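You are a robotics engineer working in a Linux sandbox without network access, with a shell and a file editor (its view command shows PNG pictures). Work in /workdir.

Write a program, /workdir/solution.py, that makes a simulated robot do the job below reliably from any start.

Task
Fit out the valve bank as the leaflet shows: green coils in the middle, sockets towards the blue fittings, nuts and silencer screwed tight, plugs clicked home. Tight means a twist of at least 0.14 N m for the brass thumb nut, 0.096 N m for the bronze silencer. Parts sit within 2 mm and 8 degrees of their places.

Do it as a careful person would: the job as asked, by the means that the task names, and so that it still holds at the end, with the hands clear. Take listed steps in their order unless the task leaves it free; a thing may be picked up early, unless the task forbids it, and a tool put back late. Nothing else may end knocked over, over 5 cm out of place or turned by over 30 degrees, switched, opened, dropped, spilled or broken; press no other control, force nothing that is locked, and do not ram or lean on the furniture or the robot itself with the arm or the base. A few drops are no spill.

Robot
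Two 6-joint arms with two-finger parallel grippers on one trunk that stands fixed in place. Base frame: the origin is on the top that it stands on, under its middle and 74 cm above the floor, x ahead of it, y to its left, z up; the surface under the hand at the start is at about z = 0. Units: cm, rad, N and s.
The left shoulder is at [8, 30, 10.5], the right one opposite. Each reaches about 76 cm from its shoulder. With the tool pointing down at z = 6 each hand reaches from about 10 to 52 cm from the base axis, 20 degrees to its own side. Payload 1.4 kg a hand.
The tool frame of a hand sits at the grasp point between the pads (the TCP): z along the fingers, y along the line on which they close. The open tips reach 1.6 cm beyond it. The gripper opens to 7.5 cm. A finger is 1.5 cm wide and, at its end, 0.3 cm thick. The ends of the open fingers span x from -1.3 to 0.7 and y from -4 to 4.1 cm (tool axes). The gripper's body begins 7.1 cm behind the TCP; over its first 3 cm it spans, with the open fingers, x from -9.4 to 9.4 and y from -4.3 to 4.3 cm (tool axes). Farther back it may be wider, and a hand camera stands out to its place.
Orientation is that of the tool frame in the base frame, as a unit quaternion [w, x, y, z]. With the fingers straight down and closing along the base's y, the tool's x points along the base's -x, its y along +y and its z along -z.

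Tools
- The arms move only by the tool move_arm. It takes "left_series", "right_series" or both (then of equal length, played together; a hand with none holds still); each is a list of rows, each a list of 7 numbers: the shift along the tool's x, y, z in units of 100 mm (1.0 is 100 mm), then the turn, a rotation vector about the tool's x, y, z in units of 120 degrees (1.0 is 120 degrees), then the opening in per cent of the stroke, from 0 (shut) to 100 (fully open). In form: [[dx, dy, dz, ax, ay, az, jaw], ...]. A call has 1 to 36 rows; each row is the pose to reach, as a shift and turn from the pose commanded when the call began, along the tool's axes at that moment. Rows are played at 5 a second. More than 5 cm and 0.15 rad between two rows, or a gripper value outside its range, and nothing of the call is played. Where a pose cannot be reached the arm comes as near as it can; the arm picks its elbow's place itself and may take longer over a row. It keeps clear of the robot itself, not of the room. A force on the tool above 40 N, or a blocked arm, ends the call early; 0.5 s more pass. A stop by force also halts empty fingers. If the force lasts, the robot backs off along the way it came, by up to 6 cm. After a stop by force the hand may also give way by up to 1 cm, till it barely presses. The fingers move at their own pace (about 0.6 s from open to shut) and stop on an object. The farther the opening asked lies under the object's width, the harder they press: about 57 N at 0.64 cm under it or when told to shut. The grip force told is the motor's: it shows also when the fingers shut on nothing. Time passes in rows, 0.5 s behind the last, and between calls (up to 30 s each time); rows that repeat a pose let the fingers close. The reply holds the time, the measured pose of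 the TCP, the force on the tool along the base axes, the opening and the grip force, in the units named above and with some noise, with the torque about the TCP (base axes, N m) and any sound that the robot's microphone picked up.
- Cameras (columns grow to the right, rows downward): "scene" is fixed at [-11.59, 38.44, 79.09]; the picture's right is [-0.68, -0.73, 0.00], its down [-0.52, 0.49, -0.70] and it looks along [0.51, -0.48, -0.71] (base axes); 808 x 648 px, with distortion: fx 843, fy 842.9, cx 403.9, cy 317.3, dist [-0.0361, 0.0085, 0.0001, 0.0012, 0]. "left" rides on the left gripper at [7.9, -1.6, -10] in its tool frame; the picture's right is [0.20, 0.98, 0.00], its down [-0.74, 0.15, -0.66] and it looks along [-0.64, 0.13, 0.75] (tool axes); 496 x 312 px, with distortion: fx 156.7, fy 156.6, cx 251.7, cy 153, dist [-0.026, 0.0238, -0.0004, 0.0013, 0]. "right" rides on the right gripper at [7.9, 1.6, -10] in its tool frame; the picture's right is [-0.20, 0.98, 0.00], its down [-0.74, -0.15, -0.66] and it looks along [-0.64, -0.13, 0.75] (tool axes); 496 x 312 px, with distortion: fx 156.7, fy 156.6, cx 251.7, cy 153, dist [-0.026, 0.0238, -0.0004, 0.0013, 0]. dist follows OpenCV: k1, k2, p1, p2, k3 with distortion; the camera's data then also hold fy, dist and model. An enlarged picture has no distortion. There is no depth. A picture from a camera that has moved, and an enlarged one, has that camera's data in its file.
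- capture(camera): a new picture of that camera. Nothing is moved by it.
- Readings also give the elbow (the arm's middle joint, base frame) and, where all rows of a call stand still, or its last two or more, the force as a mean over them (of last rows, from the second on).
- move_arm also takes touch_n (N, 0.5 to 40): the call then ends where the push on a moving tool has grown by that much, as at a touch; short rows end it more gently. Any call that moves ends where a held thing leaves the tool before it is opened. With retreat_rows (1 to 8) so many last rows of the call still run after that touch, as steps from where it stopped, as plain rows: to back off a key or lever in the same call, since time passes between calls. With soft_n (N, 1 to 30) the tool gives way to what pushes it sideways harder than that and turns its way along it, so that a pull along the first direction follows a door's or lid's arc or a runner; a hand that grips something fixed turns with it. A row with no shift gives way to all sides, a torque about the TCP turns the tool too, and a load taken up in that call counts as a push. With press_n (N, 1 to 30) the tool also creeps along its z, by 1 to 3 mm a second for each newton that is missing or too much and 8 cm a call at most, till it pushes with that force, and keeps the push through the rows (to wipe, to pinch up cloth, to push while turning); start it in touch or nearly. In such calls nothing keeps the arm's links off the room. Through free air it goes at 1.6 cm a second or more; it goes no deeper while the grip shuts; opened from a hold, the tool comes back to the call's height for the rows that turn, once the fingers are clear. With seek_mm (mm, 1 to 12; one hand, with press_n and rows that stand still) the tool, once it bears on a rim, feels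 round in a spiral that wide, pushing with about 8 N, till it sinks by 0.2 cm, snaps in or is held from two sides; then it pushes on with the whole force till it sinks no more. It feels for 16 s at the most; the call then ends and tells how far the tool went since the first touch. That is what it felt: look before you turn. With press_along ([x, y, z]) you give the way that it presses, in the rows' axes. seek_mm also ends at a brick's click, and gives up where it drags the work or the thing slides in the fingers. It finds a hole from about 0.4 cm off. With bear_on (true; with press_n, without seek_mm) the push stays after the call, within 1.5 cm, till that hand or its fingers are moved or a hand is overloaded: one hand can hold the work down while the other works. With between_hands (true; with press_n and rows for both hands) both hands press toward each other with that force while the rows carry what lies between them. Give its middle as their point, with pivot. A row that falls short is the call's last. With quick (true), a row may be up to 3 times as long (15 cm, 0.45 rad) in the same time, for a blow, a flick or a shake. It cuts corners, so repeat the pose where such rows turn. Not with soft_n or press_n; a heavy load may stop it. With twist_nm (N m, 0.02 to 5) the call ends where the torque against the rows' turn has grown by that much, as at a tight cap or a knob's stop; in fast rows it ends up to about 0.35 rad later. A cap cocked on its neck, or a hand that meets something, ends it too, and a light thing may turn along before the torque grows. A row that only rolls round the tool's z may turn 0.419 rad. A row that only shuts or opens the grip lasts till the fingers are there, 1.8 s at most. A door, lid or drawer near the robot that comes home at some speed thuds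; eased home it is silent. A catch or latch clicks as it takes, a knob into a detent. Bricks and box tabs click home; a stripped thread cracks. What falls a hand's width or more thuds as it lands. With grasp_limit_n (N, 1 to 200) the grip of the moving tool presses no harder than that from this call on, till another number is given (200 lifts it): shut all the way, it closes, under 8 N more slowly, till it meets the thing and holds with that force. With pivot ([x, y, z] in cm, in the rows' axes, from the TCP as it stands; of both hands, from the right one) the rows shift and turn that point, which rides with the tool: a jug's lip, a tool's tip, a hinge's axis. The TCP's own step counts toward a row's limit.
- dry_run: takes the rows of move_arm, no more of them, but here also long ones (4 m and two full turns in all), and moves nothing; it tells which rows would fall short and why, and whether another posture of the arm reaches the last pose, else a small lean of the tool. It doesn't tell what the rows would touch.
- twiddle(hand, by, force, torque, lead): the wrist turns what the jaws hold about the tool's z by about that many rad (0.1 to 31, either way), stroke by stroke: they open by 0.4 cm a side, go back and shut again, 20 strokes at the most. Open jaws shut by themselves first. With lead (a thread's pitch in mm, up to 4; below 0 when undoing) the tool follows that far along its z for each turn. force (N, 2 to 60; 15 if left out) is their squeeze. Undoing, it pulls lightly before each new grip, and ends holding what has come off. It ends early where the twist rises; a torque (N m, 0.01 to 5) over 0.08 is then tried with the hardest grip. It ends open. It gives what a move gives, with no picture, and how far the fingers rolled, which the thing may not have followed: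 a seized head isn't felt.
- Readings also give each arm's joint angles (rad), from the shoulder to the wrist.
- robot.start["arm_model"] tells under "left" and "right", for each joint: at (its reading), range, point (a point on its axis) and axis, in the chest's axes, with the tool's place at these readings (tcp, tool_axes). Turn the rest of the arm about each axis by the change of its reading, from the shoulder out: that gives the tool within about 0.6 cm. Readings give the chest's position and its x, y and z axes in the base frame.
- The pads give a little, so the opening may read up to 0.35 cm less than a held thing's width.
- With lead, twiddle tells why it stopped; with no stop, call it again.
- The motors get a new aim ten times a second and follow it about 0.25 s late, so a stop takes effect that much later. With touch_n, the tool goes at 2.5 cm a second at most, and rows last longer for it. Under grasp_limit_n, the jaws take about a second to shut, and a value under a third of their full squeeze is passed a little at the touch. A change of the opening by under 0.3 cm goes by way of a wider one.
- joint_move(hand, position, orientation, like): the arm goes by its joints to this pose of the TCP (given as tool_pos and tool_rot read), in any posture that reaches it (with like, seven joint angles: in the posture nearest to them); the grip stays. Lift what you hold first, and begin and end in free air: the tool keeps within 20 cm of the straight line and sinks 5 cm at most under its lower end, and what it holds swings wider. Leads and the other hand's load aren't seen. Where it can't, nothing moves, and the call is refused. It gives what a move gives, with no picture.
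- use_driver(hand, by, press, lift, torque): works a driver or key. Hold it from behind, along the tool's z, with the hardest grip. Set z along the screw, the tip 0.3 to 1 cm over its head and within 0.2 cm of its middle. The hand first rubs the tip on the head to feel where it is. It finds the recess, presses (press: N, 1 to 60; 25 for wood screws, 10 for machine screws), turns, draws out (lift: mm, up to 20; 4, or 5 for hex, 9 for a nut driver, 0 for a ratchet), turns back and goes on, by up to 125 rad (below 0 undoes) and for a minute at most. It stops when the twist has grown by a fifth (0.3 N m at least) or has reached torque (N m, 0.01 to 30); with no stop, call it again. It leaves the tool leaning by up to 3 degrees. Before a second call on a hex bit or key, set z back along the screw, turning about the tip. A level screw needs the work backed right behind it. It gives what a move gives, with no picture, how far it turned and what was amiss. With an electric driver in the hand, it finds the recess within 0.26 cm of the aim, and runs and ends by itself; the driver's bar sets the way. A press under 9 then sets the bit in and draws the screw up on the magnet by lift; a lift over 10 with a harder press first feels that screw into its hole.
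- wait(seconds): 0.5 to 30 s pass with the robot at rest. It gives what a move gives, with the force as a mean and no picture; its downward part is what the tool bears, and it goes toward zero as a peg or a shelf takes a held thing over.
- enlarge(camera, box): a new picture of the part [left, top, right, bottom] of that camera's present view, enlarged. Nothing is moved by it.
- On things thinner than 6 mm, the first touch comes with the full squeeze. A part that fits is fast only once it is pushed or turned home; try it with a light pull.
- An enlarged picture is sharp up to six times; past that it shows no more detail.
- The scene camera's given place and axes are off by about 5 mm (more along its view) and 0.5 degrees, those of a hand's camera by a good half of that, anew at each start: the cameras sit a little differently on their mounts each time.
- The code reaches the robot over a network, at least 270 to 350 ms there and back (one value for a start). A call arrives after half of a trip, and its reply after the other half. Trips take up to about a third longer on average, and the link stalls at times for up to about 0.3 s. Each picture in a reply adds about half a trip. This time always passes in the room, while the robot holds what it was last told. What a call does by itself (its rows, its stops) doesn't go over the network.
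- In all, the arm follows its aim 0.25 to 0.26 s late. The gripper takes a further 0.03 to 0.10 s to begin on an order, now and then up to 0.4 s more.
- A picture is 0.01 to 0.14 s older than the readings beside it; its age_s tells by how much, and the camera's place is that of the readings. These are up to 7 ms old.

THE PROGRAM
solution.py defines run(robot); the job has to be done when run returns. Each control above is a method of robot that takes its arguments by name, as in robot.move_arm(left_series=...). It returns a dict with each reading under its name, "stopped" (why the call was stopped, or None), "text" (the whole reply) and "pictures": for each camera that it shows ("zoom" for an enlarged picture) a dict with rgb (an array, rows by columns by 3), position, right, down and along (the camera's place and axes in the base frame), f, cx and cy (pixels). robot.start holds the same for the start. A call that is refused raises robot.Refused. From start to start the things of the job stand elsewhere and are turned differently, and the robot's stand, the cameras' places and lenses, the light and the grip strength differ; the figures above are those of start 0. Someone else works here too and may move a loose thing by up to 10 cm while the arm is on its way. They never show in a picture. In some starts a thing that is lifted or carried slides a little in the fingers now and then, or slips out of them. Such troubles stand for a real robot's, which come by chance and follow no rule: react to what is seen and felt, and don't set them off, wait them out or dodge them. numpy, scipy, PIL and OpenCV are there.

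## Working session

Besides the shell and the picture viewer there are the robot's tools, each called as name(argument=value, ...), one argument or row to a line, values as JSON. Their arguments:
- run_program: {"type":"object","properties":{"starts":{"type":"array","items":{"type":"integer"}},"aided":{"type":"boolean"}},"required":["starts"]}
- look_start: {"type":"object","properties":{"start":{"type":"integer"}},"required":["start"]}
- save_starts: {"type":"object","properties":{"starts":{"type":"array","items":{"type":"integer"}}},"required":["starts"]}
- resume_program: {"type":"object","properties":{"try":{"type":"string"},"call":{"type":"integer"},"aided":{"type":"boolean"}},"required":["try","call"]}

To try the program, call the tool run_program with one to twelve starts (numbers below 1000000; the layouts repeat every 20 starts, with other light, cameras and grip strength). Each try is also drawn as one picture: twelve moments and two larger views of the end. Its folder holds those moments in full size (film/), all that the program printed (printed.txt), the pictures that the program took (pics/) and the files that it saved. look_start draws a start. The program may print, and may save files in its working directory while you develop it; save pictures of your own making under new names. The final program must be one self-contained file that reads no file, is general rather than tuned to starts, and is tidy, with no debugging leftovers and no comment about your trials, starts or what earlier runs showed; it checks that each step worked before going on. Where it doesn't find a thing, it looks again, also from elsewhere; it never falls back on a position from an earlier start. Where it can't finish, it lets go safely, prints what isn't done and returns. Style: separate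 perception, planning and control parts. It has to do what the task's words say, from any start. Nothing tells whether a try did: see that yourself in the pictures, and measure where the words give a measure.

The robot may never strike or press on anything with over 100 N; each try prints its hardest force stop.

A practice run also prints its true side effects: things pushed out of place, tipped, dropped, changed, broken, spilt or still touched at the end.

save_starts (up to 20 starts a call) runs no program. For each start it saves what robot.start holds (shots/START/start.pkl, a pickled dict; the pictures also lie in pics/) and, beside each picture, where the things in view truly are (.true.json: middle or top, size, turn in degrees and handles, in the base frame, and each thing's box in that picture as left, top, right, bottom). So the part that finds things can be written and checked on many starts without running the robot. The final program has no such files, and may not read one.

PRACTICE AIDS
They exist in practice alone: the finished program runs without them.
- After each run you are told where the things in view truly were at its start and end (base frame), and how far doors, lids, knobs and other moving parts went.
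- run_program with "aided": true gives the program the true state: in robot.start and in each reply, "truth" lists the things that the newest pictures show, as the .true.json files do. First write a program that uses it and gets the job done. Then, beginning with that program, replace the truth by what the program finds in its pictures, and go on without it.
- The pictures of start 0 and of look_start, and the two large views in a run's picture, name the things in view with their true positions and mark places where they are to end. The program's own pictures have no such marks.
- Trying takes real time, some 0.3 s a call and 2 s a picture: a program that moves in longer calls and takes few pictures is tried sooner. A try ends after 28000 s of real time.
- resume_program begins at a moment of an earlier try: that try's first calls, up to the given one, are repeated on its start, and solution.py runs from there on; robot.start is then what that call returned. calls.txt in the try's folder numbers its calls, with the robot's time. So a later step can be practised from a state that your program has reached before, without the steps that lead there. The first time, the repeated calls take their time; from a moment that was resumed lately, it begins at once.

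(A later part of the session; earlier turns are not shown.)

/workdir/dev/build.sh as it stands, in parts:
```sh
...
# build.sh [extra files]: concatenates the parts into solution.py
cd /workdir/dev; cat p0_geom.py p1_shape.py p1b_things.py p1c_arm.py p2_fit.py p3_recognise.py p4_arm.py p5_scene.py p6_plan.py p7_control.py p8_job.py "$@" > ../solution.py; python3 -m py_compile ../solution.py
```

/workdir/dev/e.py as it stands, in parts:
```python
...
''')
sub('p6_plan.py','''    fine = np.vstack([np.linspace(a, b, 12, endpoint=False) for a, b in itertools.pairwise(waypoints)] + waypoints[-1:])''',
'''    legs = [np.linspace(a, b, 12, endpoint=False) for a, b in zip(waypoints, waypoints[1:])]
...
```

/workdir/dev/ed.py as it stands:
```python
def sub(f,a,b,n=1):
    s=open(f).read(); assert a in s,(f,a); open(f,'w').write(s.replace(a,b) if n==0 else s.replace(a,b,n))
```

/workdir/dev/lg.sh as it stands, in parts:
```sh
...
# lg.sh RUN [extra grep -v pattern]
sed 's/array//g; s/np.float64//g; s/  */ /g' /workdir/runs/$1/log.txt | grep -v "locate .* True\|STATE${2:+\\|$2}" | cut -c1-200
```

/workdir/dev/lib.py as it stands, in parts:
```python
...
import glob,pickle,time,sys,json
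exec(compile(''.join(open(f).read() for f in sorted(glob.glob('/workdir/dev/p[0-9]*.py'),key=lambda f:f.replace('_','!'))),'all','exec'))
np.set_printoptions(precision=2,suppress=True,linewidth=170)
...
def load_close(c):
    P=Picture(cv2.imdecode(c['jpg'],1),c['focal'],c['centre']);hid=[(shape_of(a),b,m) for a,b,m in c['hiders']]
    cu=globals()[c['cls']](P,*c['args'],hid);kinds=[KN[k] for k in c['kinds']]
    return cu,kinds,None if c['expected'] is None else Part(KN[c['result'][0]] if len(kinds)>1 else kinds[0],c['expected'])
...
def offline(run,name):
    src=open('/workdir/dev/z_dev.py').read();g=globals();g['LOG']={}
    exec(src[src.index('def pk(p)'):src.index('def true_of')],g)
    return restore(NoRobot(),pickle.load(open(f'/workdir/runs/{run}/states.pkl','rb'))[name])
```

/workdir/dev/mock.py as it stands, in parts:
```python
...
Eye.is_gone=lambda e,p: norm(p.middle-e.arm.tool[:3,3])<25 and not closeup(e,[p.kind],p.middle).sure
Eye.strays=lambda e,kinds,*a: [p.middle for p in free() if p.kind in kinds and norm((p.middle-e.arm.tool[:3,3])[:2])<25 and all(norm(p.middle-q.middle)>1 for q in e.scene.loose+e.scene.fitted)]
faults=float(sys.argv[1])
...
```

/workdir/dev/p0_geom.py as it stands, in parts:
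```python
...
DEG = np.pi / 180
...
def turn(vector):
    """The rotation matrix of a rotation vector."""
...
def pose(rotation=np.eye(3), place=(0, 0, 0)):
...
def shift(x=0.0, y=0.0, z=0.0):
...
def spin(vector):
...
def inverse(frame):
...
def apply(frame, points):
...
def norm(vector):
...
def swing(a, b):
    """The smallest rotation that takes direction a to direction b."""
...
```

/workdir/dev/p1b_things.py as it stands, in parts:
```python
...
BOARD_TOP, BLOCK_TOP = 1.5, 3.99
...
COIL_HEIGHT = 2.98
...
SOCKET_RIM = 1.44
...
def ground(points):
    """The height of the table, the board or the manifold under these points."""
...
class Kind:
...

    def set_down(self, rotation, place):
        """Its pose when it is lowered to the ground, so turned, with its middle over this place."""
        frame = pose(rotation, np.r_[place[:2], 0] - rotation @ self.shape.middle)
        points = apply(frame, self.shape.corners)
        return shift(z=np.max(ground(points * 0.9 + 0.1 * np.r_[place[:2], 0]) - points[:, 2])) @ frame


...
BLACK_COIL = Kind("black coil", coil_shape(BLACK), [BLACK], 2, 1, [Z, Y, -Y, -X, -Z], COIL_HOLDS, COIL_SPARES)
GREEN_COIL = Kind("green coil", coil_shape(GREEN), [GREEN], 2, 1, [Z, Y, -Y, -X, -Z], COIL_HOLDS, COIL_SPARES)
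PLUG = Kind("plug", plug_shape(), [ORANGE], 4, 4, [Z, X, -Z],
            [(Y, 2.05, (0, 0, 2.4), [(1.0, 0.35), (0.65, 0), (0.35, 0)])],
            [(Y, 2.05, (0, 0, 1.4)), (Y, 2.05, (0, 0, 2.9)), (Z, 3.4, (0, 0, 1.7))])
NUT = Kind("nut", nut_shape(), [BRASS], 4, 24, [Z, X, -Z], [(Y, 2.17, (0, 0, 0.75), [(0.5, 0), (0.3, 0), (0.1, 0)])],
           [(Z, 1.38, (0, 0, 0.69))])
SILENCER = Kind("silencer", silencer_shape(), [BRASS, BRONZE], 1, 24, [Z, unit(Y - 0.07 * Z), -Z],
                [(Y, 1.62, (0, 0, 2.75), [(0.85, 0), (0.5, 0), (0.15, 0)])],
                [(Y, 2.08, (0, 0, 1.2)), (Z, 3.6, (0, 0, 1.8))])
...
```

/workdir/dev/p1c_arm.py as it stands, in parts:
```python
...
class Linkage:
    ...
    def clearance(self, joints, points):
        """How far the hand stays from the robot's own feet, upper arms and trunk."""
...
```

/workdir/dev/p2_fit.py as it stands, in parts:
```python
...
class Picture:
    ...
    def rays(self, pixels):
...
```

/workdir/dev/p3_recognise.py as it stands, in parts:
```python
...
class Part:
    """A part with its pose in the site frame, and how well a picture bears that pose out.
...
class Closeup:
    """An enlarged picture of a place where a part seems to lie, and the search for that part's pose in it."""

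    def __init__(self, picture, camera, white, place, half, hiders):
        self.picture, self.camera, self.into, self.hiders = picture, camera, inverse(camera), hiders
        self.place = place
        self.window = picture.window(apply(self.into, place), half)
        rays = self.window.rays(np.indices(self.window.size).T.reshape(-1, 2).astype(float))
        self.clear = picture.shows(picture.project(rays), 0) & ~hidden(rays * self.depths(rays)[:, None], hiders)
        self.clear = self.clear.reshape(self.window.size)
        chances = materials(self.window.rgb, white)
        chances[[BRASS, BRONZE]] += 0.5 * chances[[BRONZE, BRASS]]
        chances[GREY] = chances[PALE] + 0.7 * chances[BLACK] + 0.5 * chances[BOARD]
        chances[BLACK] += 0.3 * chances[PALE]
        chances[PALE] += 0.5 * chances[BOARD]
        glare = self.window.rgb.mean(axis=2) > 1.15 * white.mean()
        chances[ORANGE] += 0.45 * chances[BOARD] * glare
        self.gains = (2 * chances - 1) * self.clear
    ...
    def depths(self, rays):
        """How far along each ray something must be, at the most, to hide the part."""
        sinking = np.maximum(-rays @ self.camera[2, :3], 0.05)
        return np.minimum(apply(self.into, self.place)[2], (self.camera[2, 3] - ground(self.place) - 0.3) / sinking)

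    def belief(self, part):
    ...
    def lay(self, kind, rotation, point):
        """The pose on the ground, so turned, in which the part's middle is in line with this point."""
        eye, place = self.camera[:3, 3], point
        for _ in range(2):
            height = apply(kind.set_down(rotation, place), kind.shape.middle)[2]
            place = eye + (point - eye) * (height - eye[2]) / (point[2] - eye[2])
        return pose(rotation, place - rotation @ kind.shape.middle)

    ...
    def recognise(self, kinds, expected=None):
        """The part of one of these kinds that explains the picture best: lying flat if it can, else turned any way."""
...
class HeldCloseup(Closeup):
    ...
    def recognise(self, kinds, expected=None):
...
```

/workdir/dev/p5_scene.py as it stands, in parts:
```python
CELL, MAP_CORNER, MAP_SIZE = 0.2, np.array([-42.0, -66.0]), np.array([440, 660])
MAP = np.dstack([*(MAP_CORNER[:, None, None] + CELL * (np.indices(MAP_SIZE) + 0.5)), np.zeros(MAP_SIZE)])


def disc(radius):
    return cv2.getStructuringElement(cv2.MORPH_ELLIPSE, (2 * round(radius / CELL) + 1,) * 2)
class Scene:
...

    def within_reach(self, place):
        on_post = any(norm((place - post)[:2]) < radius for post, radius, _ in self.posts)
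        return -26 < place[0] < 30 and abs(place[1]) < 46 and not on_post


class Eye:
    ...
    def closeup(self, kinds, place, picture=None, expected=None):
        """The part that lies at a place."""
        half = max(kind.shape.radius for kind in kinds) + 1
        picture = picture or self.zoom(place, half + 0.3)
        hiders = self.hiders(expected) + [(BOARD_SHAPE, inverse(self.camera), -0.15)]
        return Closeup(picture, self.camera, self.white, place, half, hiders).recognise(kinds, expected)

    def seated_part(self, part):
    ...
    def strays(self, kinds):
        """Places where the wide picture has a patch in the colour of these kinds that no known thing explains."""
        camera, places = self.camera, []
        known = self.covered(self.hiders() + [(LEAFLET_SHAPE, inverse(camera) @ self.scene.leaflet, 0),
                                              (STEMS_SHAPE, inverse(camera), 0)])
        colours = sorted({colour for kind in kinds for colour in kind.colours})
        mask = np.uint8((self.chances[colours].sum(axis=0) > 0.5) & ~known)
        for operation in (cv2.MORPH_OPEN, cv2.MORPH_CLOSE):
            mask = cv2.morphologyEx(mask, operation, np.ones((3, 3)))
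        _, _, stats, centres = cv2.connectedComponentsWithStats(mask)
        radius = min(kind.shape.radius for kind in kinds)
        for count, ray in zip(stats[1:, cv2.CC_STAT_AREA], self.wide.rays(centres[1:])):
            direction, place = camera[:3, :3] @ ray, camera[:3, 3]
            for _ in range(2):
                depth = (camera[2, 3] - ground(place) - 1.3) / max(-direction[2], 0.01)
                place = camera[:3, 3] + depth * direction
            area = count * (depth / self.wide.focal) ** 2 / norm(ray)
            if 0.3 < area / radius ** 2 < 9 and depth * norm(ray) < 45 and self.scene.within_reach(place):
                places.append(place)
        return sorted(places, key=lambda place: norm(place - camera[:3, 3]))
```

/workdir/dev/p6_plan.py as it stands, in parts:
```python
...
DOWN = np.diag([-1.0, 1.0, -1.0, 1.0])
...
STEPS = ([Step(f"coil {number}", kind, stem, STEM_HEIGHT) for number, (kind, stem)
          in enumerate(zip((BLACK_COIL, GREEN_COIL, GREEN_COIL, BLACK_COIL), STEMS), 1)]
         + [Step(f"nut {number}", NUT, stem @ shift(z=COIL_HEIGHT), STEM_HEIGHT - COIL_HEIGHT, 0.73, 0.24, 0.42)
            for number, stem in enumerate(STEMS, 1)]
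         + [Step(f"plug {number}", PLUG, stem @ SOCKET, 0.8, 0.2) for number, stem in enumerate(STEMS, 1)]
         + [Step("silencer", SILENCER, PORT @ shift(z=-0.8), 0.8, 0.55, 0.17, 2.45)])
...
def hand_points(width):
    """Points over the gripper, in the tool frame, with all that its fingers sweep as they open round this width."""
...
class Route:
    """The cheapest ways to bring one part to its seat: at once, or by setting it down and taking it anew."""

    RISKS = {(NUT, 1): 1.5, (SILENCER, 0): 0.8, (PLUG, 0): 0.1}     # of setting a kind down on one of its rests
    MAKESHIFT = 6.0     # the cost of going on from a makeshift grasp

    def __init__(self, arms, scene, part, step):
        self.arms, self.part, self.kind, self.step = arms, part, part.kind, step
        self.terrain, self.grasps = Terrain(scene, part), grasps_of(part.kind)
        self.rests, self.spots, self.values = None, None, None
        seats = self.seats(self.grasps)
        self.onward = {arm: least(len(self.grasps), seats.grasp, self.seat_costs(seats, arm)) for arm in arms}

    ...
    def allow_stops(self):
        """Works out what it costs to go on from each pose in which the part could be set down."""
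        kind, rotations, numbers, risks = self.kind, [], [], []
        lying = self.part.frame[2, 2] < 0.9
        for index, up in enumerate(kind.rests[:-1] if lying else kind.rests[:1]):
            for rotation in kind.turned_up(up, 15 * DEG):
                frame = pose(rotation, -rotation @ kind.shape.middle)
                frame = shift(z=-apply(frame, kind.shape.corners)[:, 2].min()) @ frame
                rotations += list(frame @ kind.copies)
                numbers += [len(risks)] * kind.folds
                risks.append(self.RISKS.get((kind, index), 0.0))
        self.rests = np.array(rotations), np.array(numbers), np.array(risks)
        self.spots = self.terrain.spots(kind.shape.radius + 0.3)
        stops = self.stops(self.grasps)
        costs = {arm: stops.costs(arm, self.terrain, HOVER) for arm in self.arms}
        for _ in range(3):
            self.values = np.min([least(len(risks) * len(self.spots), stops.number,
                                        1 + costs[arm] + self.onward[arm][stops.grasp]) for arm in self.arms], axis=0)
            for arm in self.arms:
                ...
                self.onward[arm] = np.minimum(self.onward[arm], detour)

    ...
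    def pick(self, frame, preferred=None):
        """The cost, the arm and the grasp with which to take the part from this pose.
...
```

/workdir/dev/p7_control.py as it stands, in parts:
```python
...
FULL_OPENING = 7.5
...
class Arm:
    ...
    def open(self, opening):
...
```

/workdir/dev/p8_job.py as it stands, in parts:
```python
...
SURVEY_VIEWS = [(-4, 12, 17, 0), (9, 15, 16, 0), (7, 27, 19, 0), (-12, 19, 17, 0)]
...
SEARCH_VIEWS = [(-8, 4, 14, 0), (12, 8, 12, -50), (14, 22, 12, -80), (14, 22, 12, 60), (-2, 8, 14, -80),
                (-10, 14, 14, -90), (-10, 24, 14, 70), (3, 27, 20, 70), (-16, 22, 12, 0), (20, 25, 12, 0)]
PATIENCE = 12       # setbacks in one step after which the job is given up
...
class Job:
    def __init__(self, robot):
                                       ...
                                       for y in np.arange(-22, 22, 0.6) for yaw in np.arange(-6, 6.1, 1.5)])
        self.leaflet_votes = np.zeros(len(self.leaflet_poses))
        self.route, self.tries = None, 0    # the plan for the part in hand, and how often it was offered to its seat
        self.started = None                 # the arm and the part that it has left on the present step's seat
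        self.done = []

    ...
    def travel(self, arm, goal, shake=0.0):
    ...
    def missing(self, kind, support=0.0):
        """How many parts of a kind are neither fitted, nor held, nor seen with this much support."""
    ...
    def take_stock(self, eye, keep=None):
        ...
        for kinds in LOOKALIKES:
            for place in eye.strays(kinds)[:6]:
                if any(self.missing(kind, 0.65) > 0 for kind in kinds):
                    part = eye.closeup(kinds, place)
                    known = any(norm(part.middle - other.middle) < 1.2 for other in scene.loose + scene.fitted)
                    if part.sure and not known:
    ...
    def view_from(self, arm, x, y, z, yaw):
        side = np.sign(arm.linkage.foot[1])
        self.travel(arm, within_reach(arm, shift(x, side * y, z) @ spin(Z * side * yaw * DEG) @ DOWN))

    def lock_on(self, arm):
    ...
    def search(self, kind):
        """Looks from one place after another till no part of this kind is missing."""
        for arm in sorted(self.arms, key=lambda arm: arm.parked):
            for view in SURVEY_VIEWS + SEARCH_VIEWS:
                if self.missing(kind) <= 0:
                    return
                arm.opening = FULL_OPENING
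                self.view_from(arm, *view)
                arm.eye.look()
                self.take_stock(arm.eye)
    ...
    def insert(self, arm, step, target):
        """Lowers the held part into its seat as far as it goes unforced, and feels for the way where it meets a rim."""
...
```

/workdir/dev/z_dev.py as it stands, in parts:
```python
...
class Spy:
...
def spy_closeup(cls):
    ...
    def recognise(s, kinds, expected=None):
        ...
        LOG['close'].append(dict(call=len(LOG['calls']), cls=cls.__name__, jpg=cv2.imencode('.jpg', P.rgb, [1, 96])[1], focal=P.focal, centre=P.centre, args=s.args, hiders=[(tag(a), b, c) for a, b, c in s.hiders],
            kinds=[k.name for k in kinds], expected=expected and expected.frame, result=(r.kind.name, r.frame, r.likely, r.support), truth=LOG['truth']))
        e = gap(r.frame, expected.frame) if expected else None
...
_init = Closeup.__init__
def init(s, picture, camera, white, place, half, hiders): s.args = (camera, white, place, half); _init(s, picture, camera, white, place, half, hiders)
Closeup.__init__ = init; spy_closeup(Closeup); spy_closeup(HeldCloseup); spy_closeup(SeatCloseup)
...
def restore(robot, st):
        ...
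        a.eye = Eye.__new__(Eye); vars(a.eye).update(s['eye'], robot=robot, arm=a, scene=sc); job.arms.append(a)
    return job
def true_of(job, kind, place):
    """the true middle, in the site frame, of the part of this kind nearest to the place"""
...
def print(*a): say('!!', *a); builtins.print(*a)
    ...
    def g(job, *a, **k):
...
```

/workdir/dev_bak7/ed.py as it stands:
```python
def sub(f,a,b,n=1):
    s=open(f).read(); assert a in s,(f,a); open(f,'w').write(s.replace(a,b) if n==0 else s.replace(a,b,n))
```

```bash
cd /workdir/dev; cat > /tmp/e3.py <<'E'
import sys; sys.path.insert(0,'/workdir/dev')
from ed import sub
sub('p6_plan.py','''        lying = self.part.frame[2, 2] < 0.9
        for index, up in enumerate(kind.rests[:-1] if lying else kind.rests[:1]):
''','''        upright = self.part.frame[2, 2]
        for index, up in enumerate(kind.rests[:1 if upright > 0.9 else -1 if upright > -0.7 else None]):
''')
sub('p6_plan.py','''RISKS = {(NUT, 1): 1.5, (SILENCER, 0): 0.8, (PLUG, 0): 0.1}     # of setting a kind down on one of its rests
''','''# The costs of setting a kind down on those of its rests from which it may roll or fall over.
    RISKS = {(NUT, 1): 1.5, (SILENCER, 0): 0.8, (SILENCER, 2): 2.0, (PLUG, 0): 0.1, (PLUG, 2): 2.0}
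''')
E
python3 /tmp/e3.py; cat > an14.py <<'E'
from lib import *
job=offline('030_start63','rec 202'); step=STEPS[3]
p0=[p for p in job.scene.loose if p.kind is step.kind][0]
class A: pass
for up in (-Z,-X,Y):
  for place in ((11.9,.5),(-12,10),(6,20)):
    for yaw in (0,90,180,270):
        p0.frame=p0.kind.set_down(turn(Z*yaw*DEG)@swing(up,Z),np.array([*place,0])); seq=[]; t=time.process_time()
        for n in range(6):
            R=Route(job.arms,job.scene,p0,step); c,arm,g=R.pick(p0.frame)
            if arm is None: seq.append('none'); break
            arm.held=Part(p0.kind,inverse(g.frame)); arm.width=g.width; tg,seat=R.place(arm); arm.held=None
            seq.append('%.1f %s w%.2f'%(c,arm.side[0],g.width))
            if tg is None: seq.append('aside'); break
            if seat: seq.append('seat'); break
            p0.frame=tg; seq.append(str(tg[2,:3].round(0).astype(int)))
        print(up,place,yaw,' '.join(seq),'%.0f'%(time.process_time()-t),flush=True)
  if up[0]: break
E
python3 an14.py
```

```text
[-0. -0. -1.] (11.9, 0.5) 0 4.6 l w2.96 [ 0  0 -1] 3.4 l w2.96 [-1  0  0] 1.7 l w2.96 [0 0 1] 0.3 l w2.96 seat 10
[-0. -0. -1.] (11.9, 0.5) 90 3.5 l w2.96 [-1  0  0] 1.7 l w2.96 [0 0 1] 0.3 l w2.96 seat 6
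[-0. -0. -1.] (11.9, 0.5) 180 4.6 l w2.96 [ 0  0 -1] 3.3 l w2.96 [-1  0  0] 1.7 l w2.96 [0 0 1] 0.3 l w2.96 seat 10
[-0. -0. -1.] (11.9, 0.5) 270 3.7 r w2.96 [-1  0  0] 1.8 l w2.96 [0 0 1] 0.3 l w2.96 seat 7
[-0. -0. -1.] (-12, 10) 0 4.4 l w2.96 [ 0  0 -1] 3.3 l w2.96 [-1  0  0] 1.7 l w2.96 [0 0 1] 0.3 l w2.96 seat 10
[-0. -0. -1.] (-12, 10) 90 3.5 l w2.96 [-1  0  0] 1.7 l w2.96 [0 0 1] 0.3 l w2.96 seat 6
[-0. -0. -1.] (-12, 10) 180 3.9 r w2.96 [-1  0  0] 1.8 l w2.96 [0 0 1] 0.3 l w2.96 seat 6
[-0. -0. -1.] (-12, 10) 270 3.7 r w2.96 [-1  0  0] 1.8 l w2.96 [0 0 1] 0.3 l w2.96 seat 6
[-0. -0. -1.] (6, 20) 0 4.5 l w2.96 [ 0  0 -1] 3.3 l w2.96 [-1  0  0] 1.7 l w2.96 [0 0 1] 0.3 l w2.96 seat 9
[-0. -0. -1.] (6, 20) 90 3.3 l w2.96 [-1  0  0] 1.7 l w2.96 [0 0 1] 0.3 l w2.96 seat 6
[-0. -0. -1.] (6, 20) 180 3.5 l w2.96 [-1  0  0] 1.7 l w2.96 [0 0 1] 0.3 l w2.96 seat 6
[-0. -0. -1.] (6, 20) 270 4.4 l w2.96 [ 0  0 -1] 3.3 l w2.96 [-1  0  0] 1.7 l w2.96 [0 0 1] 0.3 l w2.96 seat 10
[-1. -0. -0.] (11.9, 0.5) 0 2.7 l w2.96 [-1  0  0] 1.6 l w2.96 [0 0 1] 0.3 l w2.96 seat 6
[-1. -0. -0.] (11.9, 0.5) 90 1.8 l w2.96 [0 0 1] 0.3 l w2.96 seat 3
[-1. -0. -0.] (11.9, 0.5) 180 2.7 l w2.96 [-1  0  0] 1.6 l w2.96 [0 0 1] 0.3 l w2.96 seat 6
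[-1. -0. -0.] (11.9, 0.5) 270 1.9 r w2.96 [0 0 1] 0.2 r w2.96 seat 3
[-1. -0. -0.] (-12, 10) 0 2.6 l w2.96 [-1  0  0] 1.6 l w2.96 [0 0 1] 0.3 l w2.96 seat 6
[-1. -0. -0.] (-12, 10) 90 1.8 l w2.96 [0 0 1] 0.3 l w2.96 seat 3
[-1. -0. -0.] (-12, 10) 180 2.1 r w2.96 [0 0 1] 0.2 r w2.96 seat 3
[-1. -0. -0.] (-12, 10) 270 1.9 r w2.96 [0 0 1] 0.2 r w2.96 seat 3
[-1. -0. -0.] (6, 20) 0 2.6 l w2.96 [-1  0  0] 1.6 l w2.96 [0 0 1] 0.3 l w2.96 seat 6
[-1. -0. -0.] (6, 20) 90 1.6 l w2.96 [0 0 1] 0.2 r w2.96 seat 3
[-1. -0. -0.] (6, 20) 180 1.8 l w2.96 [0 0 1] 0.3 l w2.96 seat 3
[-1. -0. -0.] (6, 20) 270 2.6 l w2.96 [-1  0  0] 1.6 l w2.96 [0 0 1] 0.3 l w2.96 seat 6
```

```bash
cd /workdir/dev; cat > /tmp/e4.py <<'E'
import sys; sys.path.insert(0,'/workdir/dev')
from ed import sub
sub('p1b_things.py','''    def set_down(self, rotation, place):
        """Its pose when it is lowered to the ground, so turned, with its middle over this place."""
        frame = pose(rotation, np.r_[place[:2], 0] - rotation @ self.shape.middle)
        points = apply(frame, self.shape.corners)
        return shift(z=np.max(ground(points * 0.9 + 0.1 * np.r_[place[:2], 0]) - points[:, 2])) @ frame
''','''    def set_down(self, rotation, place, floor=0.0):
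        """Its pose when it is lowered to the ground or a higher floor, so turned, with its middle over this place."""
        frame = pose(rotation, np.r_[place[:2], 0] - rotation @ self.shape.middle)
        points = apply(frame, self.shape.corners)
        heights = np.maximum(ground(points * 0.9 + 0.1 * np.r_[place[:2], 0]), floor)
        return shift(z=np.max(heights - points[:, 2])) @ frame
''')
sub('p3_recognise.py','''    """An enlarged picture of a place where a part seems to lie, and the search for that part's pose in it."""

    def __init__(self, picture, camera, white, place, half, hiders):
        self.picture, self.camera, self.into, self.hiders = picture, camera, inverse(camera), hiders
        self.place = place
''','''    """An enlarged picture of a place where a part seems to lie, and the search for that part's pose in it.

    `floor` is the height at which the part lies, if that is on top of another one.
    """

    def __init__(self, picture, camera, white, place, half, hiders, floor=0.0):
        self.picture, self.camera, self.into, self.hiders = picture, camera, inverse(camera), hiders
        self.place, self.floor = place, floor
''')
sub('p3_recognise.py','''        sinking = np.maximum(-rays @ self.camera[2, :3], 0.05)
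        return np.minimum(apply(self.into, self.place)[2], (self.camera[2, 3] - ground(self.place) - 0.3) / sinking)
''','''        drop = self.camera[2, 3] - max(ground(self.place), self.floor) - 0.3
        return np.minimum(apply(self.into, self.place)[2], drop / np.maximum(-rays @ self.camera[2, :3], 0.05))
''')
sub('p3_recognise.py','apply(kind.set_down(rotation, place), kind','apply(kind.set_down(rotation, place, self.floor), kind')
sub('p5_scene.py','''    def within_reach(self, place):''','''    def ground(self, points):
        """The height of the ground under these points, with the fitted coils on it."""
        heights = ground(points)
        for coil in (part for part in self.fitted if part.kind in (BLACK_COIL, GREEN_COIL)):
            x, y, _ = (points - coil.frame[:3, 3]).T
            heights = heights + (abs(y) < 1.48) * (x > -4.7) * (x < 1.67) * np.where(x > -1.7, COIL_HEIGHT, SOCKET_RIM)
        return heights

    def within_reach(self, place):''')
sub('p5_scene.py','''        return Closeup(picture, self.camera, self.white, place, half, hiders).recognise(kinds, expected)
''','''        bottom = apply(expected.frame, expected.kind.shape.corners)[:, 2].min() if expected else place[2] - MIDDLE
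        floor = bottom if bottom > BLOCK_TOP + 1 else 0.0
        return Closeup(picture, self.camera, self.white, place, half, hiders, floor).recognise(kinds, expected)
''')
s=open('p5_scene.py').read(); a=s.index('        radius = min(kind.shape.radius for kind in kinds)\n        for count')
open('p5_scene.py','w').write(s[:a]+'''        radius = min(kind.shape.radius for kind in kinds)
        for count, ray in zip(stats[1:, cv2.CC_STAT_AREA], self.wide.rays(centres[1:])):
            direction = camera[:3, :3] @ ray
            depths = (camera[2, 3] - FLOORS - MIDDLE) / max(-direction[2], 0.01)
            places = camera[:3, 3] + np.outer(depths, direction)
            below = FLOORS - self.scene.ground(places)
            first = np.argmax(below < 0.01)
            area = count * (depths[first] / self.wide.focal) ** 2 / norm(ray)
            if 0.3 < area / radius ** 2 < 9 and depths[first] * norm(ray) < 45 and self.scene.within_reach(places[first]):
                patches.append(places[(np.abs(below) < 0.01) | (FLOORS == FLOORS[first])])
        return sorted(patches, key=lambda places: norm(places[0] - camera[:3, 3]))
''')
sub('p5_scene.py','''        """Places where the wide picture has a patch in the colour of these kinds that no known thing explains."""
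        camera, places = self.camera, []''','''        """For each patch in the colour of these kinds that no known thing explains, the places where it may lie."""
        camera, patches = self.camera, []''')
sub('p5_scene.py','''            if 0.3 < area / radius ** 2 < 9 and depths[first] * norm(ray) < 45 and self.scene.within_reach(places[first]):''','''            near = depths[first] * norm(ray) < 45 and self.scene.within_reach(places[first])
            if near and 0.3 < area / radius ** 2 < 9:''')
sub('p5_scene.py','''np.zeros(MAP_SIZE)])
''','''np.zeros(MAP_SIZE)])
FLOORS = np.array([BLOCK_TOP + COIL_HEIGHT, BLOCK_TOP + SOCKET_RIM, BLOCK_TOP, BOARD_TOP, 0])   # where parts can lie
MIDDLE = 1.3    # about how far the middle of a part is above its floor
''')
sub('p8_job.py','''            for place in eye.strays(kinds)[:6]:
                if any(self.missing(kind, 0.65) > 0 for kind in kinds):
                    part = eye.closeup(kinds, place)
''','''            for places in eye.strays(kinds)[:6]:
                if any(self.missing(kind, 0.65) > 0 for kind in kinds):
                    part = max((eye.closeup(kinds, place) for place in places), key=lambda part: part.support)
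''')
sub('z_dev.py','def init(s, picture, camera, white, place, half, hiders): s.args = (camera, white, place, half); _init(s, picture, camera, white, place, half, hiders)','def init(s, picture, camera, white, place, half, hiders, floor=0.0): s.args = (camera, white, place, half); _init(s, picture, camera, white, place, half, hiders, floor)')
sub('z_dev.py',"kinds=[k.name for k in kinds], expected","floor=s.floor, kinds=[k.name for k in kinds], expected")
sub('lib.py',"(P,*c['args'],hid)","(P,*c['args'],hid,c.get('floor',0))")
sub('mock.py','Eye.strays=lambda e,kinds,*a: [p.middle for','Eye.strays=lambda e,kinds,*a: [[p.middle] for')
E
python3 /tmp/e4.py; ./build.sh z_dev.py; awk 'length>120{print FILENAME": "FNR}' p[0-9]*.py; (timeout 560 python3 mock.py 3 2 5 9 &  timeout 560 python3 mock.py 3 13 15 16; wait)
```

```text
plug 2: the plug is not in the hand as it should be
plug 2: the plug has moved in the fingers
plug 4: the plug is not where it was
silencer: the silencer is not where it was
silencer: the silencer is not where it was
silencer: the silencer is not where it was
silencer: the right arm did not get there: left the tool
The valve bank is fitted out.
== 2 t 1363 cpu 113 done 13 downs 6 aside 0 cost>2: ['55.3', '59.3', '59.6'] {(11, 'guard'): 2.04, (12, 'guard'): 1.95}
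coil 4: the left arm did not get there: left the tool
coil 4: the right arm did not get there: left the tool
coil 4: the black coil has moved in the fingers
nut 1: the nut has moved in the fingers
nut 1: the nut is not in the hand as it should be
nut 4: the right arm did not get there: left the tool
nut 4: the nut is not in the hand as it should be
nut 4: the nut is not where it was
plug 1: the plug is not in the hand as it should be
plug 1: the left arm did not get there: left the tool
plug 3: the plug is not where it was
plug 3: the plug is not where it was
plug 4: the plug has moved in the fingers
The valve bank is fitted out.
== 13 t 1579 cpu 142 done 13 downs 9 aside 0 cost>2: ['4.36', '40.2', '6.57'] {(3, 'hit board'): 0.54, (7, 'guard'): -0.0, (7, 'hit nut'): 0.1, (8, 'guard'): 2.04, (9, 'guard'): 0.12, (11, 'guard'): 1.64}
coil 1: the left arm did not get there: left the tool
nut 4: the left arm did not get there: left the tool
nut 4: the left arm did not get there: left the tool
nut 4: the nut is not where it was
plug 4: the plug is not where it was
plug 4: the plug is not in the hand as it should be
The valve bank is fitted out.
== 5 t 1340 cpu 104 done 13 downs 5 aside 0 cost>2: ['4.48', '5.43', '5.73'] {}
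coil 1: the black coil is not in the hand as it should be
coil 4: the black coil is not where it was
coil 4: the black coil is not where it was
coil 4: the black coil is not in the hand as it should be
coil 4: the black coil has moved in the fingers
coil 4: the black coil is not where it was
nut 3: the nut is not in the hand as it should be
nut 3: the nut is not in the hand as it should be
The valve bank is fitted out.
== 15 t 1314 cpu 99 done 13 downs 6 aside 0 cost>2: ['6.08', '7.34', '7.64'] {(3, 'hit black coil'): 0.13, (3, 'guard'): 0.01, (11, 'guard'): 0.22}
coil 1: the black coil is not in the hand as it should be
coil 2: the green coil is not where it was
coil 2: the green coil is not where it was
plug 4: the plug is not where it was
The valve bank is fitted out.
== 9 t 1189 cpu 78 done 13 downs 1 aside 1 cost>2: ['53.9', '54.2', '54.4'] {(2, 'guard'): 0.31, (2, 'hit board'): 0.17, (2, 'hit black coil'): 0.27}
nut 4: the nut is not in the hand as it should be
nut 4: the nut has moved in the fingers
nut 4: the nut is not in the hand as it should be
nut 4: the nut is not in the hand as it should be
nut 4: the nut is not where it was
plug 2: the plug is not in the hand as it should be
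plug 3: the plug is not where it was
plug 3: the plug is not in the hand as it should be
The valve bank is fitted out.
== 16 t 1211 cpu 81 done 13 downs 2 aside 1 cost>2: ['19.3', '22.6', '22.9'] {(7, 'hit board'): 0.7}
```

```bash
cd /tmp/mock; show(){ n=$(grep -n "NOTE $2" log$1.txt | head -1 | cut -d: -f1); sed -n "$((n-6)),$((n+3))p" log$1.txt | sed 's/array//g; s/np.float64//g; s/  */ /g' | cut -c1-230; echo ----; }; show 2 "guard 1"; show 13 "hit board"; show 16 "hit board"; show 9 "hit b"; show 15 "hit black"; show 13 "guard 1"
```

```text
397 1008 route [ -1.1 -10.3 5.54] cost 0.18 right cpu 0.0
398 1012 !! plug 4: the plug is not where it was
400 1016 # recovered; missing [0, 0, 1, 0, 0]
400 1016 STATE rec 400
410 1050 NOTE guard 0.11988815403809816 [([ 0.44, -0.1 , 1.29, 1.6 , -0. , -0. ]), ([-0.28, -0.83, 2.03, 1.74, -0.14, 0.96])] [([ 5.08, 43.89, 22. ]), ([-10., -24., 14.])]
412 1059 NOTE guard 0.026928747025739663 [([ 0.44, -0.1 , 1.29, 1.6 , -0. , -0. ]), ([ 0.23, -0.75, 2.05, 1.66, -0.17, 0.24])] [([ 5.08, 43.89, 22. ]), ([-12.29, -21.88, 12.47])]
412 1059 NOTE guard 1.5655934317293978 [([ 0.44, -0.1 , 1.29, 1.6 , -0. , -0. ]), ([ 0.29, -0.86, 2.09, 1.73, -0.16, 0.3 ])] [([ 5.08, 43.89, 22. ]), ([-14.77, -21.99, 12.21])]
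412 1059 NOTE guard 2.037047616625167 [([ 0.44, -0.1 , 1.29, 1.6 , -0. , -0. ]), ([ 0.35, -0.91, 2.11, 1.76, -0.15, 0.36])] [([ 5.08, 43.89, 22. ]), ([-16., -22., 12.])]
413 1064 NOTE guard 1.9238573335510631 [([ 0.44, -0.1 , 1.29, 1.6 , -0. , -0. ]), ([ 0.25, -0.88, 2.07, 1.75, -0.19, 0.27])] [([ 5.08, 43.89, 22. ]), ([-15.03, -22. , 12.79])]
413 1064 NOTE guard -0.22251229106939008 [([ 0.44, -0.1 , 1.29, 1.6 , -0. , -0. ]), ([ 0.22, -0.75, 2.01, 1.71, -0.18, 0.24])] [([ 5.08, 43.89, 22. ]), ([-12.61, -22. , 13.48])]
----
83 200 > move_arm {} | left the tool | 
84 201 !! coil 4: the right arm did not get there: left the tool
86 203 # recovered; missing [0, 0, 0, 0, 0]
86 203 STATE rec 86
86 203 route [-16.7 -3.1 1.49] cost 40.27 left cpu 1.1
88 213 route [-16.7 -3.1 1.49] cost 39.97 left cpu 0.0
88 213 NOTE hit board 0.20835048024077285 [([-1.04, 0.58, 1.48, 1.49, 0.69, -0.98]), ([-0.44, -0.1 , 1.29, 1.6 , -0. , -0. ])] [([-16.01, -4.56, 5.22]), ([ 5.06, -43.91, 22. ])]
88 213 NOTE hit board 0.5412499750881103 [([-1.04, 0.61, 1.51, 1.43, 0.69, -0.98]), ([-0.44, -0.1 , 1.29, 1.6 , -0. , -0. ])] [([-16.01, -4.56, 3.67]), ([ 5.06, -43.91, 22. ])]
88 213 NOTE hit board 0.2301474400647625 [([-1.04, 0.61, 1.51, 1.42, 0.69, -0.98]), ([-0.44, -0.1 , 1.29, 1.6 , -0. , -0. ])] [([-16.01, -4.56, 3.36]), ([ 5.06, -43.91, 22. ])]
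89 216 NOTE hit board 0.25924284423007027 [([-1.04, 0.62, 1.51, 1.42, 0.69, -0.98]), ([-0.44, -0.1 , 1.29, 1.6 , -0. , -0. ])] [([-16.01, -4.56, 3.31]), ([ 5.06, -43.91, 22. ])]
----
245 630 > move_arm {'quick': True, 'twist_nm': 0.24} | twist | 
247 632 stroke 0.3 1.2 True w 2.1104226082106283 off [ 0. -0. 0.1] None
248 634 # DONE nut 3 None
248 634 STATE nut 3
248 634 route [ 19.8 -13.9 1.2] cost 19.38 right cpu 1.1
250 642 route [ 19.8 -13.9 1.2] cost 19.08 right cpu 0.0
250 642 NOTE hit board 0.30944686504167485 [([ 0.44, -0.1 , 1.29, 1.6 , 0. , 0. ]), ([ 0.54, 0.73, 0.95, 1.29, -0.15, -0.73])] [([ 5.08, 33.89, 22. ]), ([ 19.7 , -14.26, 2.89])]
251 645 NOTE hit board 0.3594467961291019 [([ 0.44, -0.1 , 1.29, 1.6 , 0. , 0. ]), ([ 0.54, 0.73, 0.96, 1.29, -0.15, -0.73])] [([ 5.08, 33.89, 22. ]), ([ 19.7 , -14.26, 2.84])]
251 645 NOTE hit board 0.45944693468116027 [([ 0.44, -0.1 , 1.29, 1.6 , 0. , 0. ]), ([ 0.54, 0.73, 0.96, 1.29, -0.15, -0.73])] [([ 5.08, 33.89, 22. ]), ([ 19.7 , -14.26, 2.74])]
251 645 NOTE hit board 0.5094468650416764 [([ 0.44, -0.1 , 1.29, 1.6 , 0. , 0. ]), ([ 0.54, 0.73, 0.96, 1.28, -0.15, -0.73])] [([ 5.08, 33.89, 22. ]), ([ 19.7 , -14.26, 2.69])]
----
92 207 NOTE guard 0.15807824379514546 [([-0.19, 0.18, 2.12, 1.61, 0.13, -0.13]), ([-0.44, -0.1 , 1.29, 1.6 , 0. , 0. ])] [([-14.33, 23.7 , 5.64]), ([ 5.08, -43.94, 22. ])]
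92 207 NOTE guard 0.11958674354031362 [([-0.19, 0.2 , 2.13, 1.58, 0.13, -0.13]), ([-0.44, -0.1 , 1.29, 1.6 , 0. , 0. ])] [([-14.33, 23.7 , 5.02]), ([ 5.08, -43.94, 22. ])]
92 207 NOTE guard 0.07304857604875703 [([-0.19, 0.23, 2.15, 1.54, 0.13, -0.13]), ([-0.44, -0.1 , 1.29, 1.6 , 0. , 0. ])] [([-14.33, 23.7 , 4.08]), ([ 5.08, -43.94, 22. ])]
92 207 NOTE guard 0.03555233935678881 [([-0.19, 0.25, 2.16, 1.51, 0.13, -0.13]), ([-0.44, -0.1 , 1.29, 1.6 , 0. , 0. ])] [([-14.33, 23.7 , 3.46]), ([ 5.08, -43.94, 22. ])]
92 207 NOTE guard 0.022994514054964443 [([-0.19, 0.26, 2.16, 1.5 , 0.13, -0.13]), ([-0.44, -0.1 , 1.29, 1.6 , 0. , 0. ])] [([-14.33, 23.7 , 3.15]), ([ 5.08, -43.94, 22. ])]
93 210 NOTE guard 0.020082967307191057 [([-0.19, 0.26, 2.16, 1.5 , 0.13, -0.13]), ([-0.44, -0.1 , 1.29, 1.6 , 0. , 0. ])] [([-14.33, 23.7 , 3.1 ]), ([ 5.08, -43.94, 22. ])]
93 210 NOTE hit board 0.024877699418522248 [([-0.19, 0.26, 2.16, 1.5 , 0.13, -0.13]), ([-0.44, -0.1 , 1.29, 1.6 , 0. , 0. ])] [([-14.33, 23.7 , 3.1 ]), ([ 5.08, -43.94, 22. ])]
93 210 NOTE guard 0.014578481066568005 [([-0.19, 0.27, 2.16, 1.49, 0.13, -0.13]), ([-0.44, -0.1 , 1.29, 1.6 , 0. , 0. ])] [([-14.33, 23.7 , 3. ]), ([ 5.08, -43.94, 22. ])]
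93 210 NOTE hit board 0.12487793359432664 [([-0.19, 0.27, 2.16, 1.49, 0.13, -0.13]), ([-0.44, -0.1 , 1.29, 1.6 , 0. , 0. ])] [([-14.33, 23.7 , 3. ]), ([ 5.08, -43.94, 22. ])]
93 210 NOTE guard 0.011985691733986559 [([-0.19, 0.27, 2.16, 1.49, 0.13, -0.13]), ([-0.44, -0.1 , 1.29, 1.6 , 0. , 0. ])] [([-14.33, 23.7 , 2.95]), ([ 5.08, -43.94, 22. ])]
----
61 148 route [-11.9 0.1 1.49] cost 0.32 right cpu 0.0
63 157 !! coil 4: the black coil is not where it was
65 162 # recovered; missing [0, 0, 0, 0, 0]
65 162 STATE rec 65
65 162 route [-16.7 -9.1 1.49] cost 7.64 right cpu 1.1
66 170 route [-16.7 -9.1 1.49] cost 7.34 right cpu 0.0
66 170 NOTE hit black coil 0.1344239182937086 [([ 0.44, -0.1 , 1.29, 1.6 , 0. , 0. ]), ([ 0.96, -0.19, 2.38, 0.75, -0.48, 2. ])] [([ 5.06, 33.9 , 22. ]), ([-14.99, -11.72, 2.5 ])]
66 170 NOTE hit black coil 0.13000000000001632 [([ 0.44, -0.1 , 1.29, 1.6 , 0. , 0. ]), ([ 0.96, -0.18, 2.38, 0.73, -0.48, 2. ])] [([ 5.06, 33.9 , 22. ]), ([-15. , -11.72, 2.19])]
67 173 NOTE hit black coil 0.13021101661670498 [([ 0.44, -0.1 , 1.29, 1.6 , 0. , 0. ]), ([ 0.96, -0.18, 2.38, 0.73, -0.48, 2. ])] [([ 5.06, 33.9 , 22. ]), ([-15. , -11.72, 2.14])]
67 173 NOTE hit black coil 0.13021123661227874 [([ 0.44, -0.1 , 1.29, 1.6 , 0. , 0. ]), ([ 0.96, -0.18, 2.39, 0.72, -0.48, 2. ])] [([ 5.06, 33.9 , 22. ]), ([-15. , -11.72, 2.04])]
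----
416 1085 > move_arm {} | left the tool | 
417 1086 !! plug 1: the left arm did not get there: left the tool
419 1089 # recovered; missing [0, 0, 1, 0, 0]
419 1089 STATE rec 419
429 1121 NOTE guard 0.0938626026473316 [([ 0.28, -0.83, 2.03, 1.74, 0.14, -0.96]), ([-0.44, -0.1 , 1.29, 1.6 , -0. , -0. ])] [([-10., 24., 14.]), ([ 5.06, -43.91, 22. ])]
431 1131 NOTE guard 0.006776503504536957 [([-0.22, -0.75, 2.05, 1.66, 0.17, -0.24]), ([-0.44, -0.1 , 1.29, 1.6 , -0. , -0. ])] [([-12.29, 21.88, 12.47]), ([ 5.06, -43.91, 22. ])]
431 1131 NOTE guard 1.5454401620460638 [([-0.29, -0.86, 2.09, 1.73, 0.16, -0.3 ]), ([-0.44, -0.1 , 1.29, 1.6 , -0. , -0. ])] [([-14.77, 21.99, 12.21]), ([ 5.06, -43.91, 22. ])]
431 1131 NOTE guard 2.0418347212325303 [([-0.34, -0.91, 2.11, 1.75, 0.15, -0.36]), ([-0.44, -0.1 , 1.29, 1.6 , -0. , -0. ])] [([-16., 22., 12.]), ([ 5.06, -43.91, 22. ])]
432 1135 NOTE guard 1.90317770350038 [([-0.25, -0.88, 2.07, 1.75, 0.19, -0.27]), ([-0.44, -0.1 , 1.29, 1.6 , -0. , -0. ])] [([-15.03, 22. , 12.79]), ([ 5.06, -43.91, 22. ])]
432 1135 NOTE guard -0.2318926601966932 [([-0.22, -0.75, 2.01, 1.71, 0.17, -0.23]), ([-0.44, -0.1 , 1.29, 1.6 , -0. , -0. ])] [([-12.61, 22. , 13.48]), ([ 5.06, -43.91, 22. ])]
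----
```

```bash
cd /workdir/dev; cat > /tmp/e5.py <<'E'
import sys; sys.path.insert(0,'/workdir/dev')
from ed import sub
sub('p8_job.py','''(-10, 14, 14, -90), (-10, 24, 14, 70), (3, 27, 20, 70), (-16, 22, 12, 0), (20, 25, 12, 0)]''','''(-10, 14, 14, -90), (-7, 24, 15, 70), (3, 27, 20, 70), (0, 0, 13, 0), (20, 25, 12, 0)]''')
sub('p8_job.py','''        self.travel(arm, within_reach(arm, shift(x, side * y, z) @ spin(Z * side * yaw * DEG) @ DOWN))
''','''        goals = np.array([within_reach(arm, shift(x + ahead, side * y, z) @ spin(Z * side * yaw * DEG) @ DOWN)
                          for ahead in range(0, 10, 2)])
        self.travel(arm, goals[arm.linkage.clearance(goals, hand_points(FULL_OPENING)).clip(max=0.8).argmax()])
''')
sub('p8_job.py','''        """Looks from one place after another till no part of this kind is missing."""
        for arm in sorted(self.arms, key=lambda arm: arm.parked):
            for view in SURVEY_VIEWS + SEARCH_VIEWS:
                if self.missing(kind) <= 0:
                    return
                arm.opening = FULL_OPENING
                self.view_from(arm, *view)
''','''        """Looks from one place after another, the least lately used first, till no part of this kind is missing."""
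        for arm in sorted(self.arms, key=lambda arm: arm.parked):
            for _ in SURVEY_VIEWS + SEARCH_VIEWS:
                if self.missing(kind) <= 0:
                    return
                arm.opening = FULL_OPENING
                self.view_from(arm, *next(self.views[arm]))
''')
sub('p8_job.py','''        self.leaflet_votes = np.zeros(len(self.leaflet_poses))
''','''        self.leaflet_votes = np.zeros(len(self.leaflet_poses))
        self.views = {arm: itertools.cycle(SURVEY_VIEWS + SEARCH_VIEWS) for arm in self.arms}
''')
sub('z_dev.py','''    return job
def true_of''','''    job.views = {arm: itertools.cycle(SURVEY_VIEWS + SEARCH_VIEWS) for arm in job.arms}
    return job
def true_of''')
E
python3 /tmp/e5.py; cat > an15.py <<'E'
from lib import *
for r in ('026_start36','029_start55','026_start22','029_start41','029_start58'):
    job=offline(r,'survey'); arm=job.arms[0]; print(r,job.scene.posts[0][0])
    print(' '.join('%.1f'%arm.linkage.clearance(within_reach(arm,shift(x,y,z)@spin(Z*yaw*DEG)@DOWN)[None],hand_points(7.5))[0] for x,y,z,yaw in SURVEY_VIEWS+SEARCH_VIEWS))
    arm=job.arms[1];print(' '.join('%.1f'%arm.linkage.clearance(within_reach(arm,shift(x,-y,z)@spin(-Z*yaw*DEG)@DOWN)[None],hand_points(7.5))[0] for x,y,z,yaw in SURVEY_VIEWS+SEARCH_VIEWS))
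E
python3 an15.py
```

```text
026_start36 [-23.8   -7.11   0.06]
8.2 9.8 9.0 0.2 5.1 11.9 18.3 18.2 8.2 2.8 2.1 12.6 9.9 11.3
4.5 15.9 11.0 2.1 1.2 12.6 15.7 20.3 9.1 1.4 7.1 13.9 9.3 13.7
029_start55 [-24.97  -7.83  -0.08]
8.4 9.9 9.1 0.7 5.1 11.7 18.2 18.2 7.9 2.5 2.1 12.6 10.0 11.1
5.0 13.8 10.0 3.7 0.9 12.6 16.9 19.9 10.3 1.8 7.2 13.6 9.2 11.9
026_start22 [-26.86  -4.01  -0.06]
10.8 11.1 8.7 2.3 2.8 11.3 18.0 18.0 8.9 4.3 2.2 12.1 9.5 10.5
7.0 12.7 9.2 6.1 1.4 10.9 16.8 18.7 10.3 4.0 4.5 12.6 9.2 10.9
029_start41 [-28.99  -2.11  -0.06]
10.9 11.0 10.1 5.5 7.5 11.7 17.9 17.6 11.8 6.1 6.6 14.6 14.7 10.2
11.0 13.5 10.3 9.0 5.1 13.6 18.6 18.9 12.0 7.2 8.6 15.5 12.9 13.7
029_start58 [-28.91  -2.44  -0.01]
11.6 11.3 10.0 6.2 6.9 11.5 18.6 18.4 11.4 6.0 6.7 14.7 14.0 10.3
11.3 12.7 9.9 9.0 5.6 12.6 18.0 18.6 12.1 7.7 8.3 15.2 13.2 12.7
```

```bash
cd /workdir/runs; for d in 026* 029*; do grep "route\|# picked\|!!" $d/log.txt | awk -v d=$d '/route/{for(i=1;i<=NF;i++) if($i=="cost") c=$(i+1); l=$0} /picked|!!/{ if (c>3.2) print d, c, substr($0,1,110)}'; done
```

```text
026_start22 4.62 73 151 # picked left black coil [-0.51 13.42  3.03] lean 30 w 3.36 est [-0.7  13.51  5.67] err [ 0.   -5.09  0
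026_start22 4.62 93 178 !! coil 1: the black coil does not sit as it should
026_start22 inf 103 203 !! coil 1: no hand can take the black coil
026_start22 inf 107 208 !! coil 1: no black coil is found that a hand can take
026_start22 inf 111 214 !! coil 1: no black coil is found that a hand can take
026_start22 inf 115 220 !! coil 1: no black coil is found that a hand can take
026_start22 inf 119 227 !! coil 1: no black coil is found that a hand can take
026_start22 inf 123 233 !! coil 1: no black coil is found that a hand can take
026_start22 inf 127 239 !! coil 1: no black coil is found that a hand can take
026_start22 inf 131 245 !! coil 1: no black coil is found that a hand can take
026_start22 inf 135 251 !! coil 1: no black coil is found that a hand can take
026_start22 inf 139 257 !! coil 1: no black coil is found that a hand can take
026_start22 inf 143 263 !! coil 1: no black coil is found that a hand can take
026_start22 inf 148 274 !! Not done: coil 1, coil 2, coil 3, coil 4, nut 1, nut 2, nut 3, nut 4, plug 1, plug 2, plug 3, plug 
026_start29 3.84 610 1217 !! plug 4: the plug is not where it was
026_start29 3.42 656 1323 # picked left plug [-12.16 -24.94   1.82] lean 30 w 2.04 est [-11.77 -24.75   4.65] err [0.23 0.05 0.
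026_start30 3.96 677 1380 # picked right plug [  3.03 -31.55   1.43] lean 17 w 2.03 est [  2.83 -31.63   3.82] err [ 0.03 -0.03
026_start33 23.07 654 1312 # picked right plug [ 13.76 -30.1    1.02] lean 35 w 2.01 est [ 13.73 -30.04   3.89] err [0.03 0.06 0
026_start37 4.13 648 1238 # picked right plug [-10.4  -24.13   1.51] lean 29 w 2.01 est [-10.33 -24.04   4.64] err [-0.13  0.06
026_start37 4.40 711 1345 # picked right silencer [ 21.2  -16.37   0.93] lean 26 w 1.54 est [ 20.76 -16.26   3.3 ] err [-0.14  
026_start37 3.89 753 1426 # picked right silencer [  8.33 -12.25   2.42] lean 4 w 1.49 est [  8.29 -12.44   4.92] err [ 0.09 -0
029_start42 3.74 109 176 # picked left green coil [-9.32 26.69  1.58] lean 30 w 3.37 est [-9.16 26.59  4.3 ] err [ 0.04 -0.01  
029_start42 3.23 652 1272 # picked right plug [ -5.77 -31.32   1.14] lean 2 w 2.02 est [ -5.68 -31.27   3.91] err [0.02 0.03 0.
029_start44 20.31 420 832 # picked left nut [19.35  5.07  1.09] lean 31 w 2.07 est [18.87  5.14  3.35] err [-0.13 -0.06  0.05] t
029_start46 3.24 662 1318 # picked right plug [ -2.34 -31.52   1.41] lean 2 w 2.03 est [ -2.44 -31.5    3.97] err [-0.04 -0.1  
029_start55 3.27 84 161 # picked left black coil [ 4.83 18.9   2.96] lean 15 w 2.96 est [ 4.69 19.03  5.62] err [-0.01  0.23 -0
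029_start55 10.94 112 235 # picked left black coil [ 5.71 16.36  3.02] lean 15 w 3.35 est [ 5.68 16.22  5.72] err [-0.02 -0.08  
029_start55 4.63 570 1184 # picked left nut [20.48 -5.62  1.18] lean 31 w 2.02 est [20.32 -5.39  3.3 ] err [-0.18  0.01  0.1 ] 
029_start55 4.57 815 1677 # picked right plug [  1.14 -31.54   1.8 ] lean 30 w 2.07 est [  0.59 -30.96   4.39] err [-0.01 -0.26
029_start58 4.06 788 1564 # picked right plug [-10.85 -29.44   0.96] lean 30 w 2.02 est [-11.04 -29.33   4.07] err [-0.24  0.07
```

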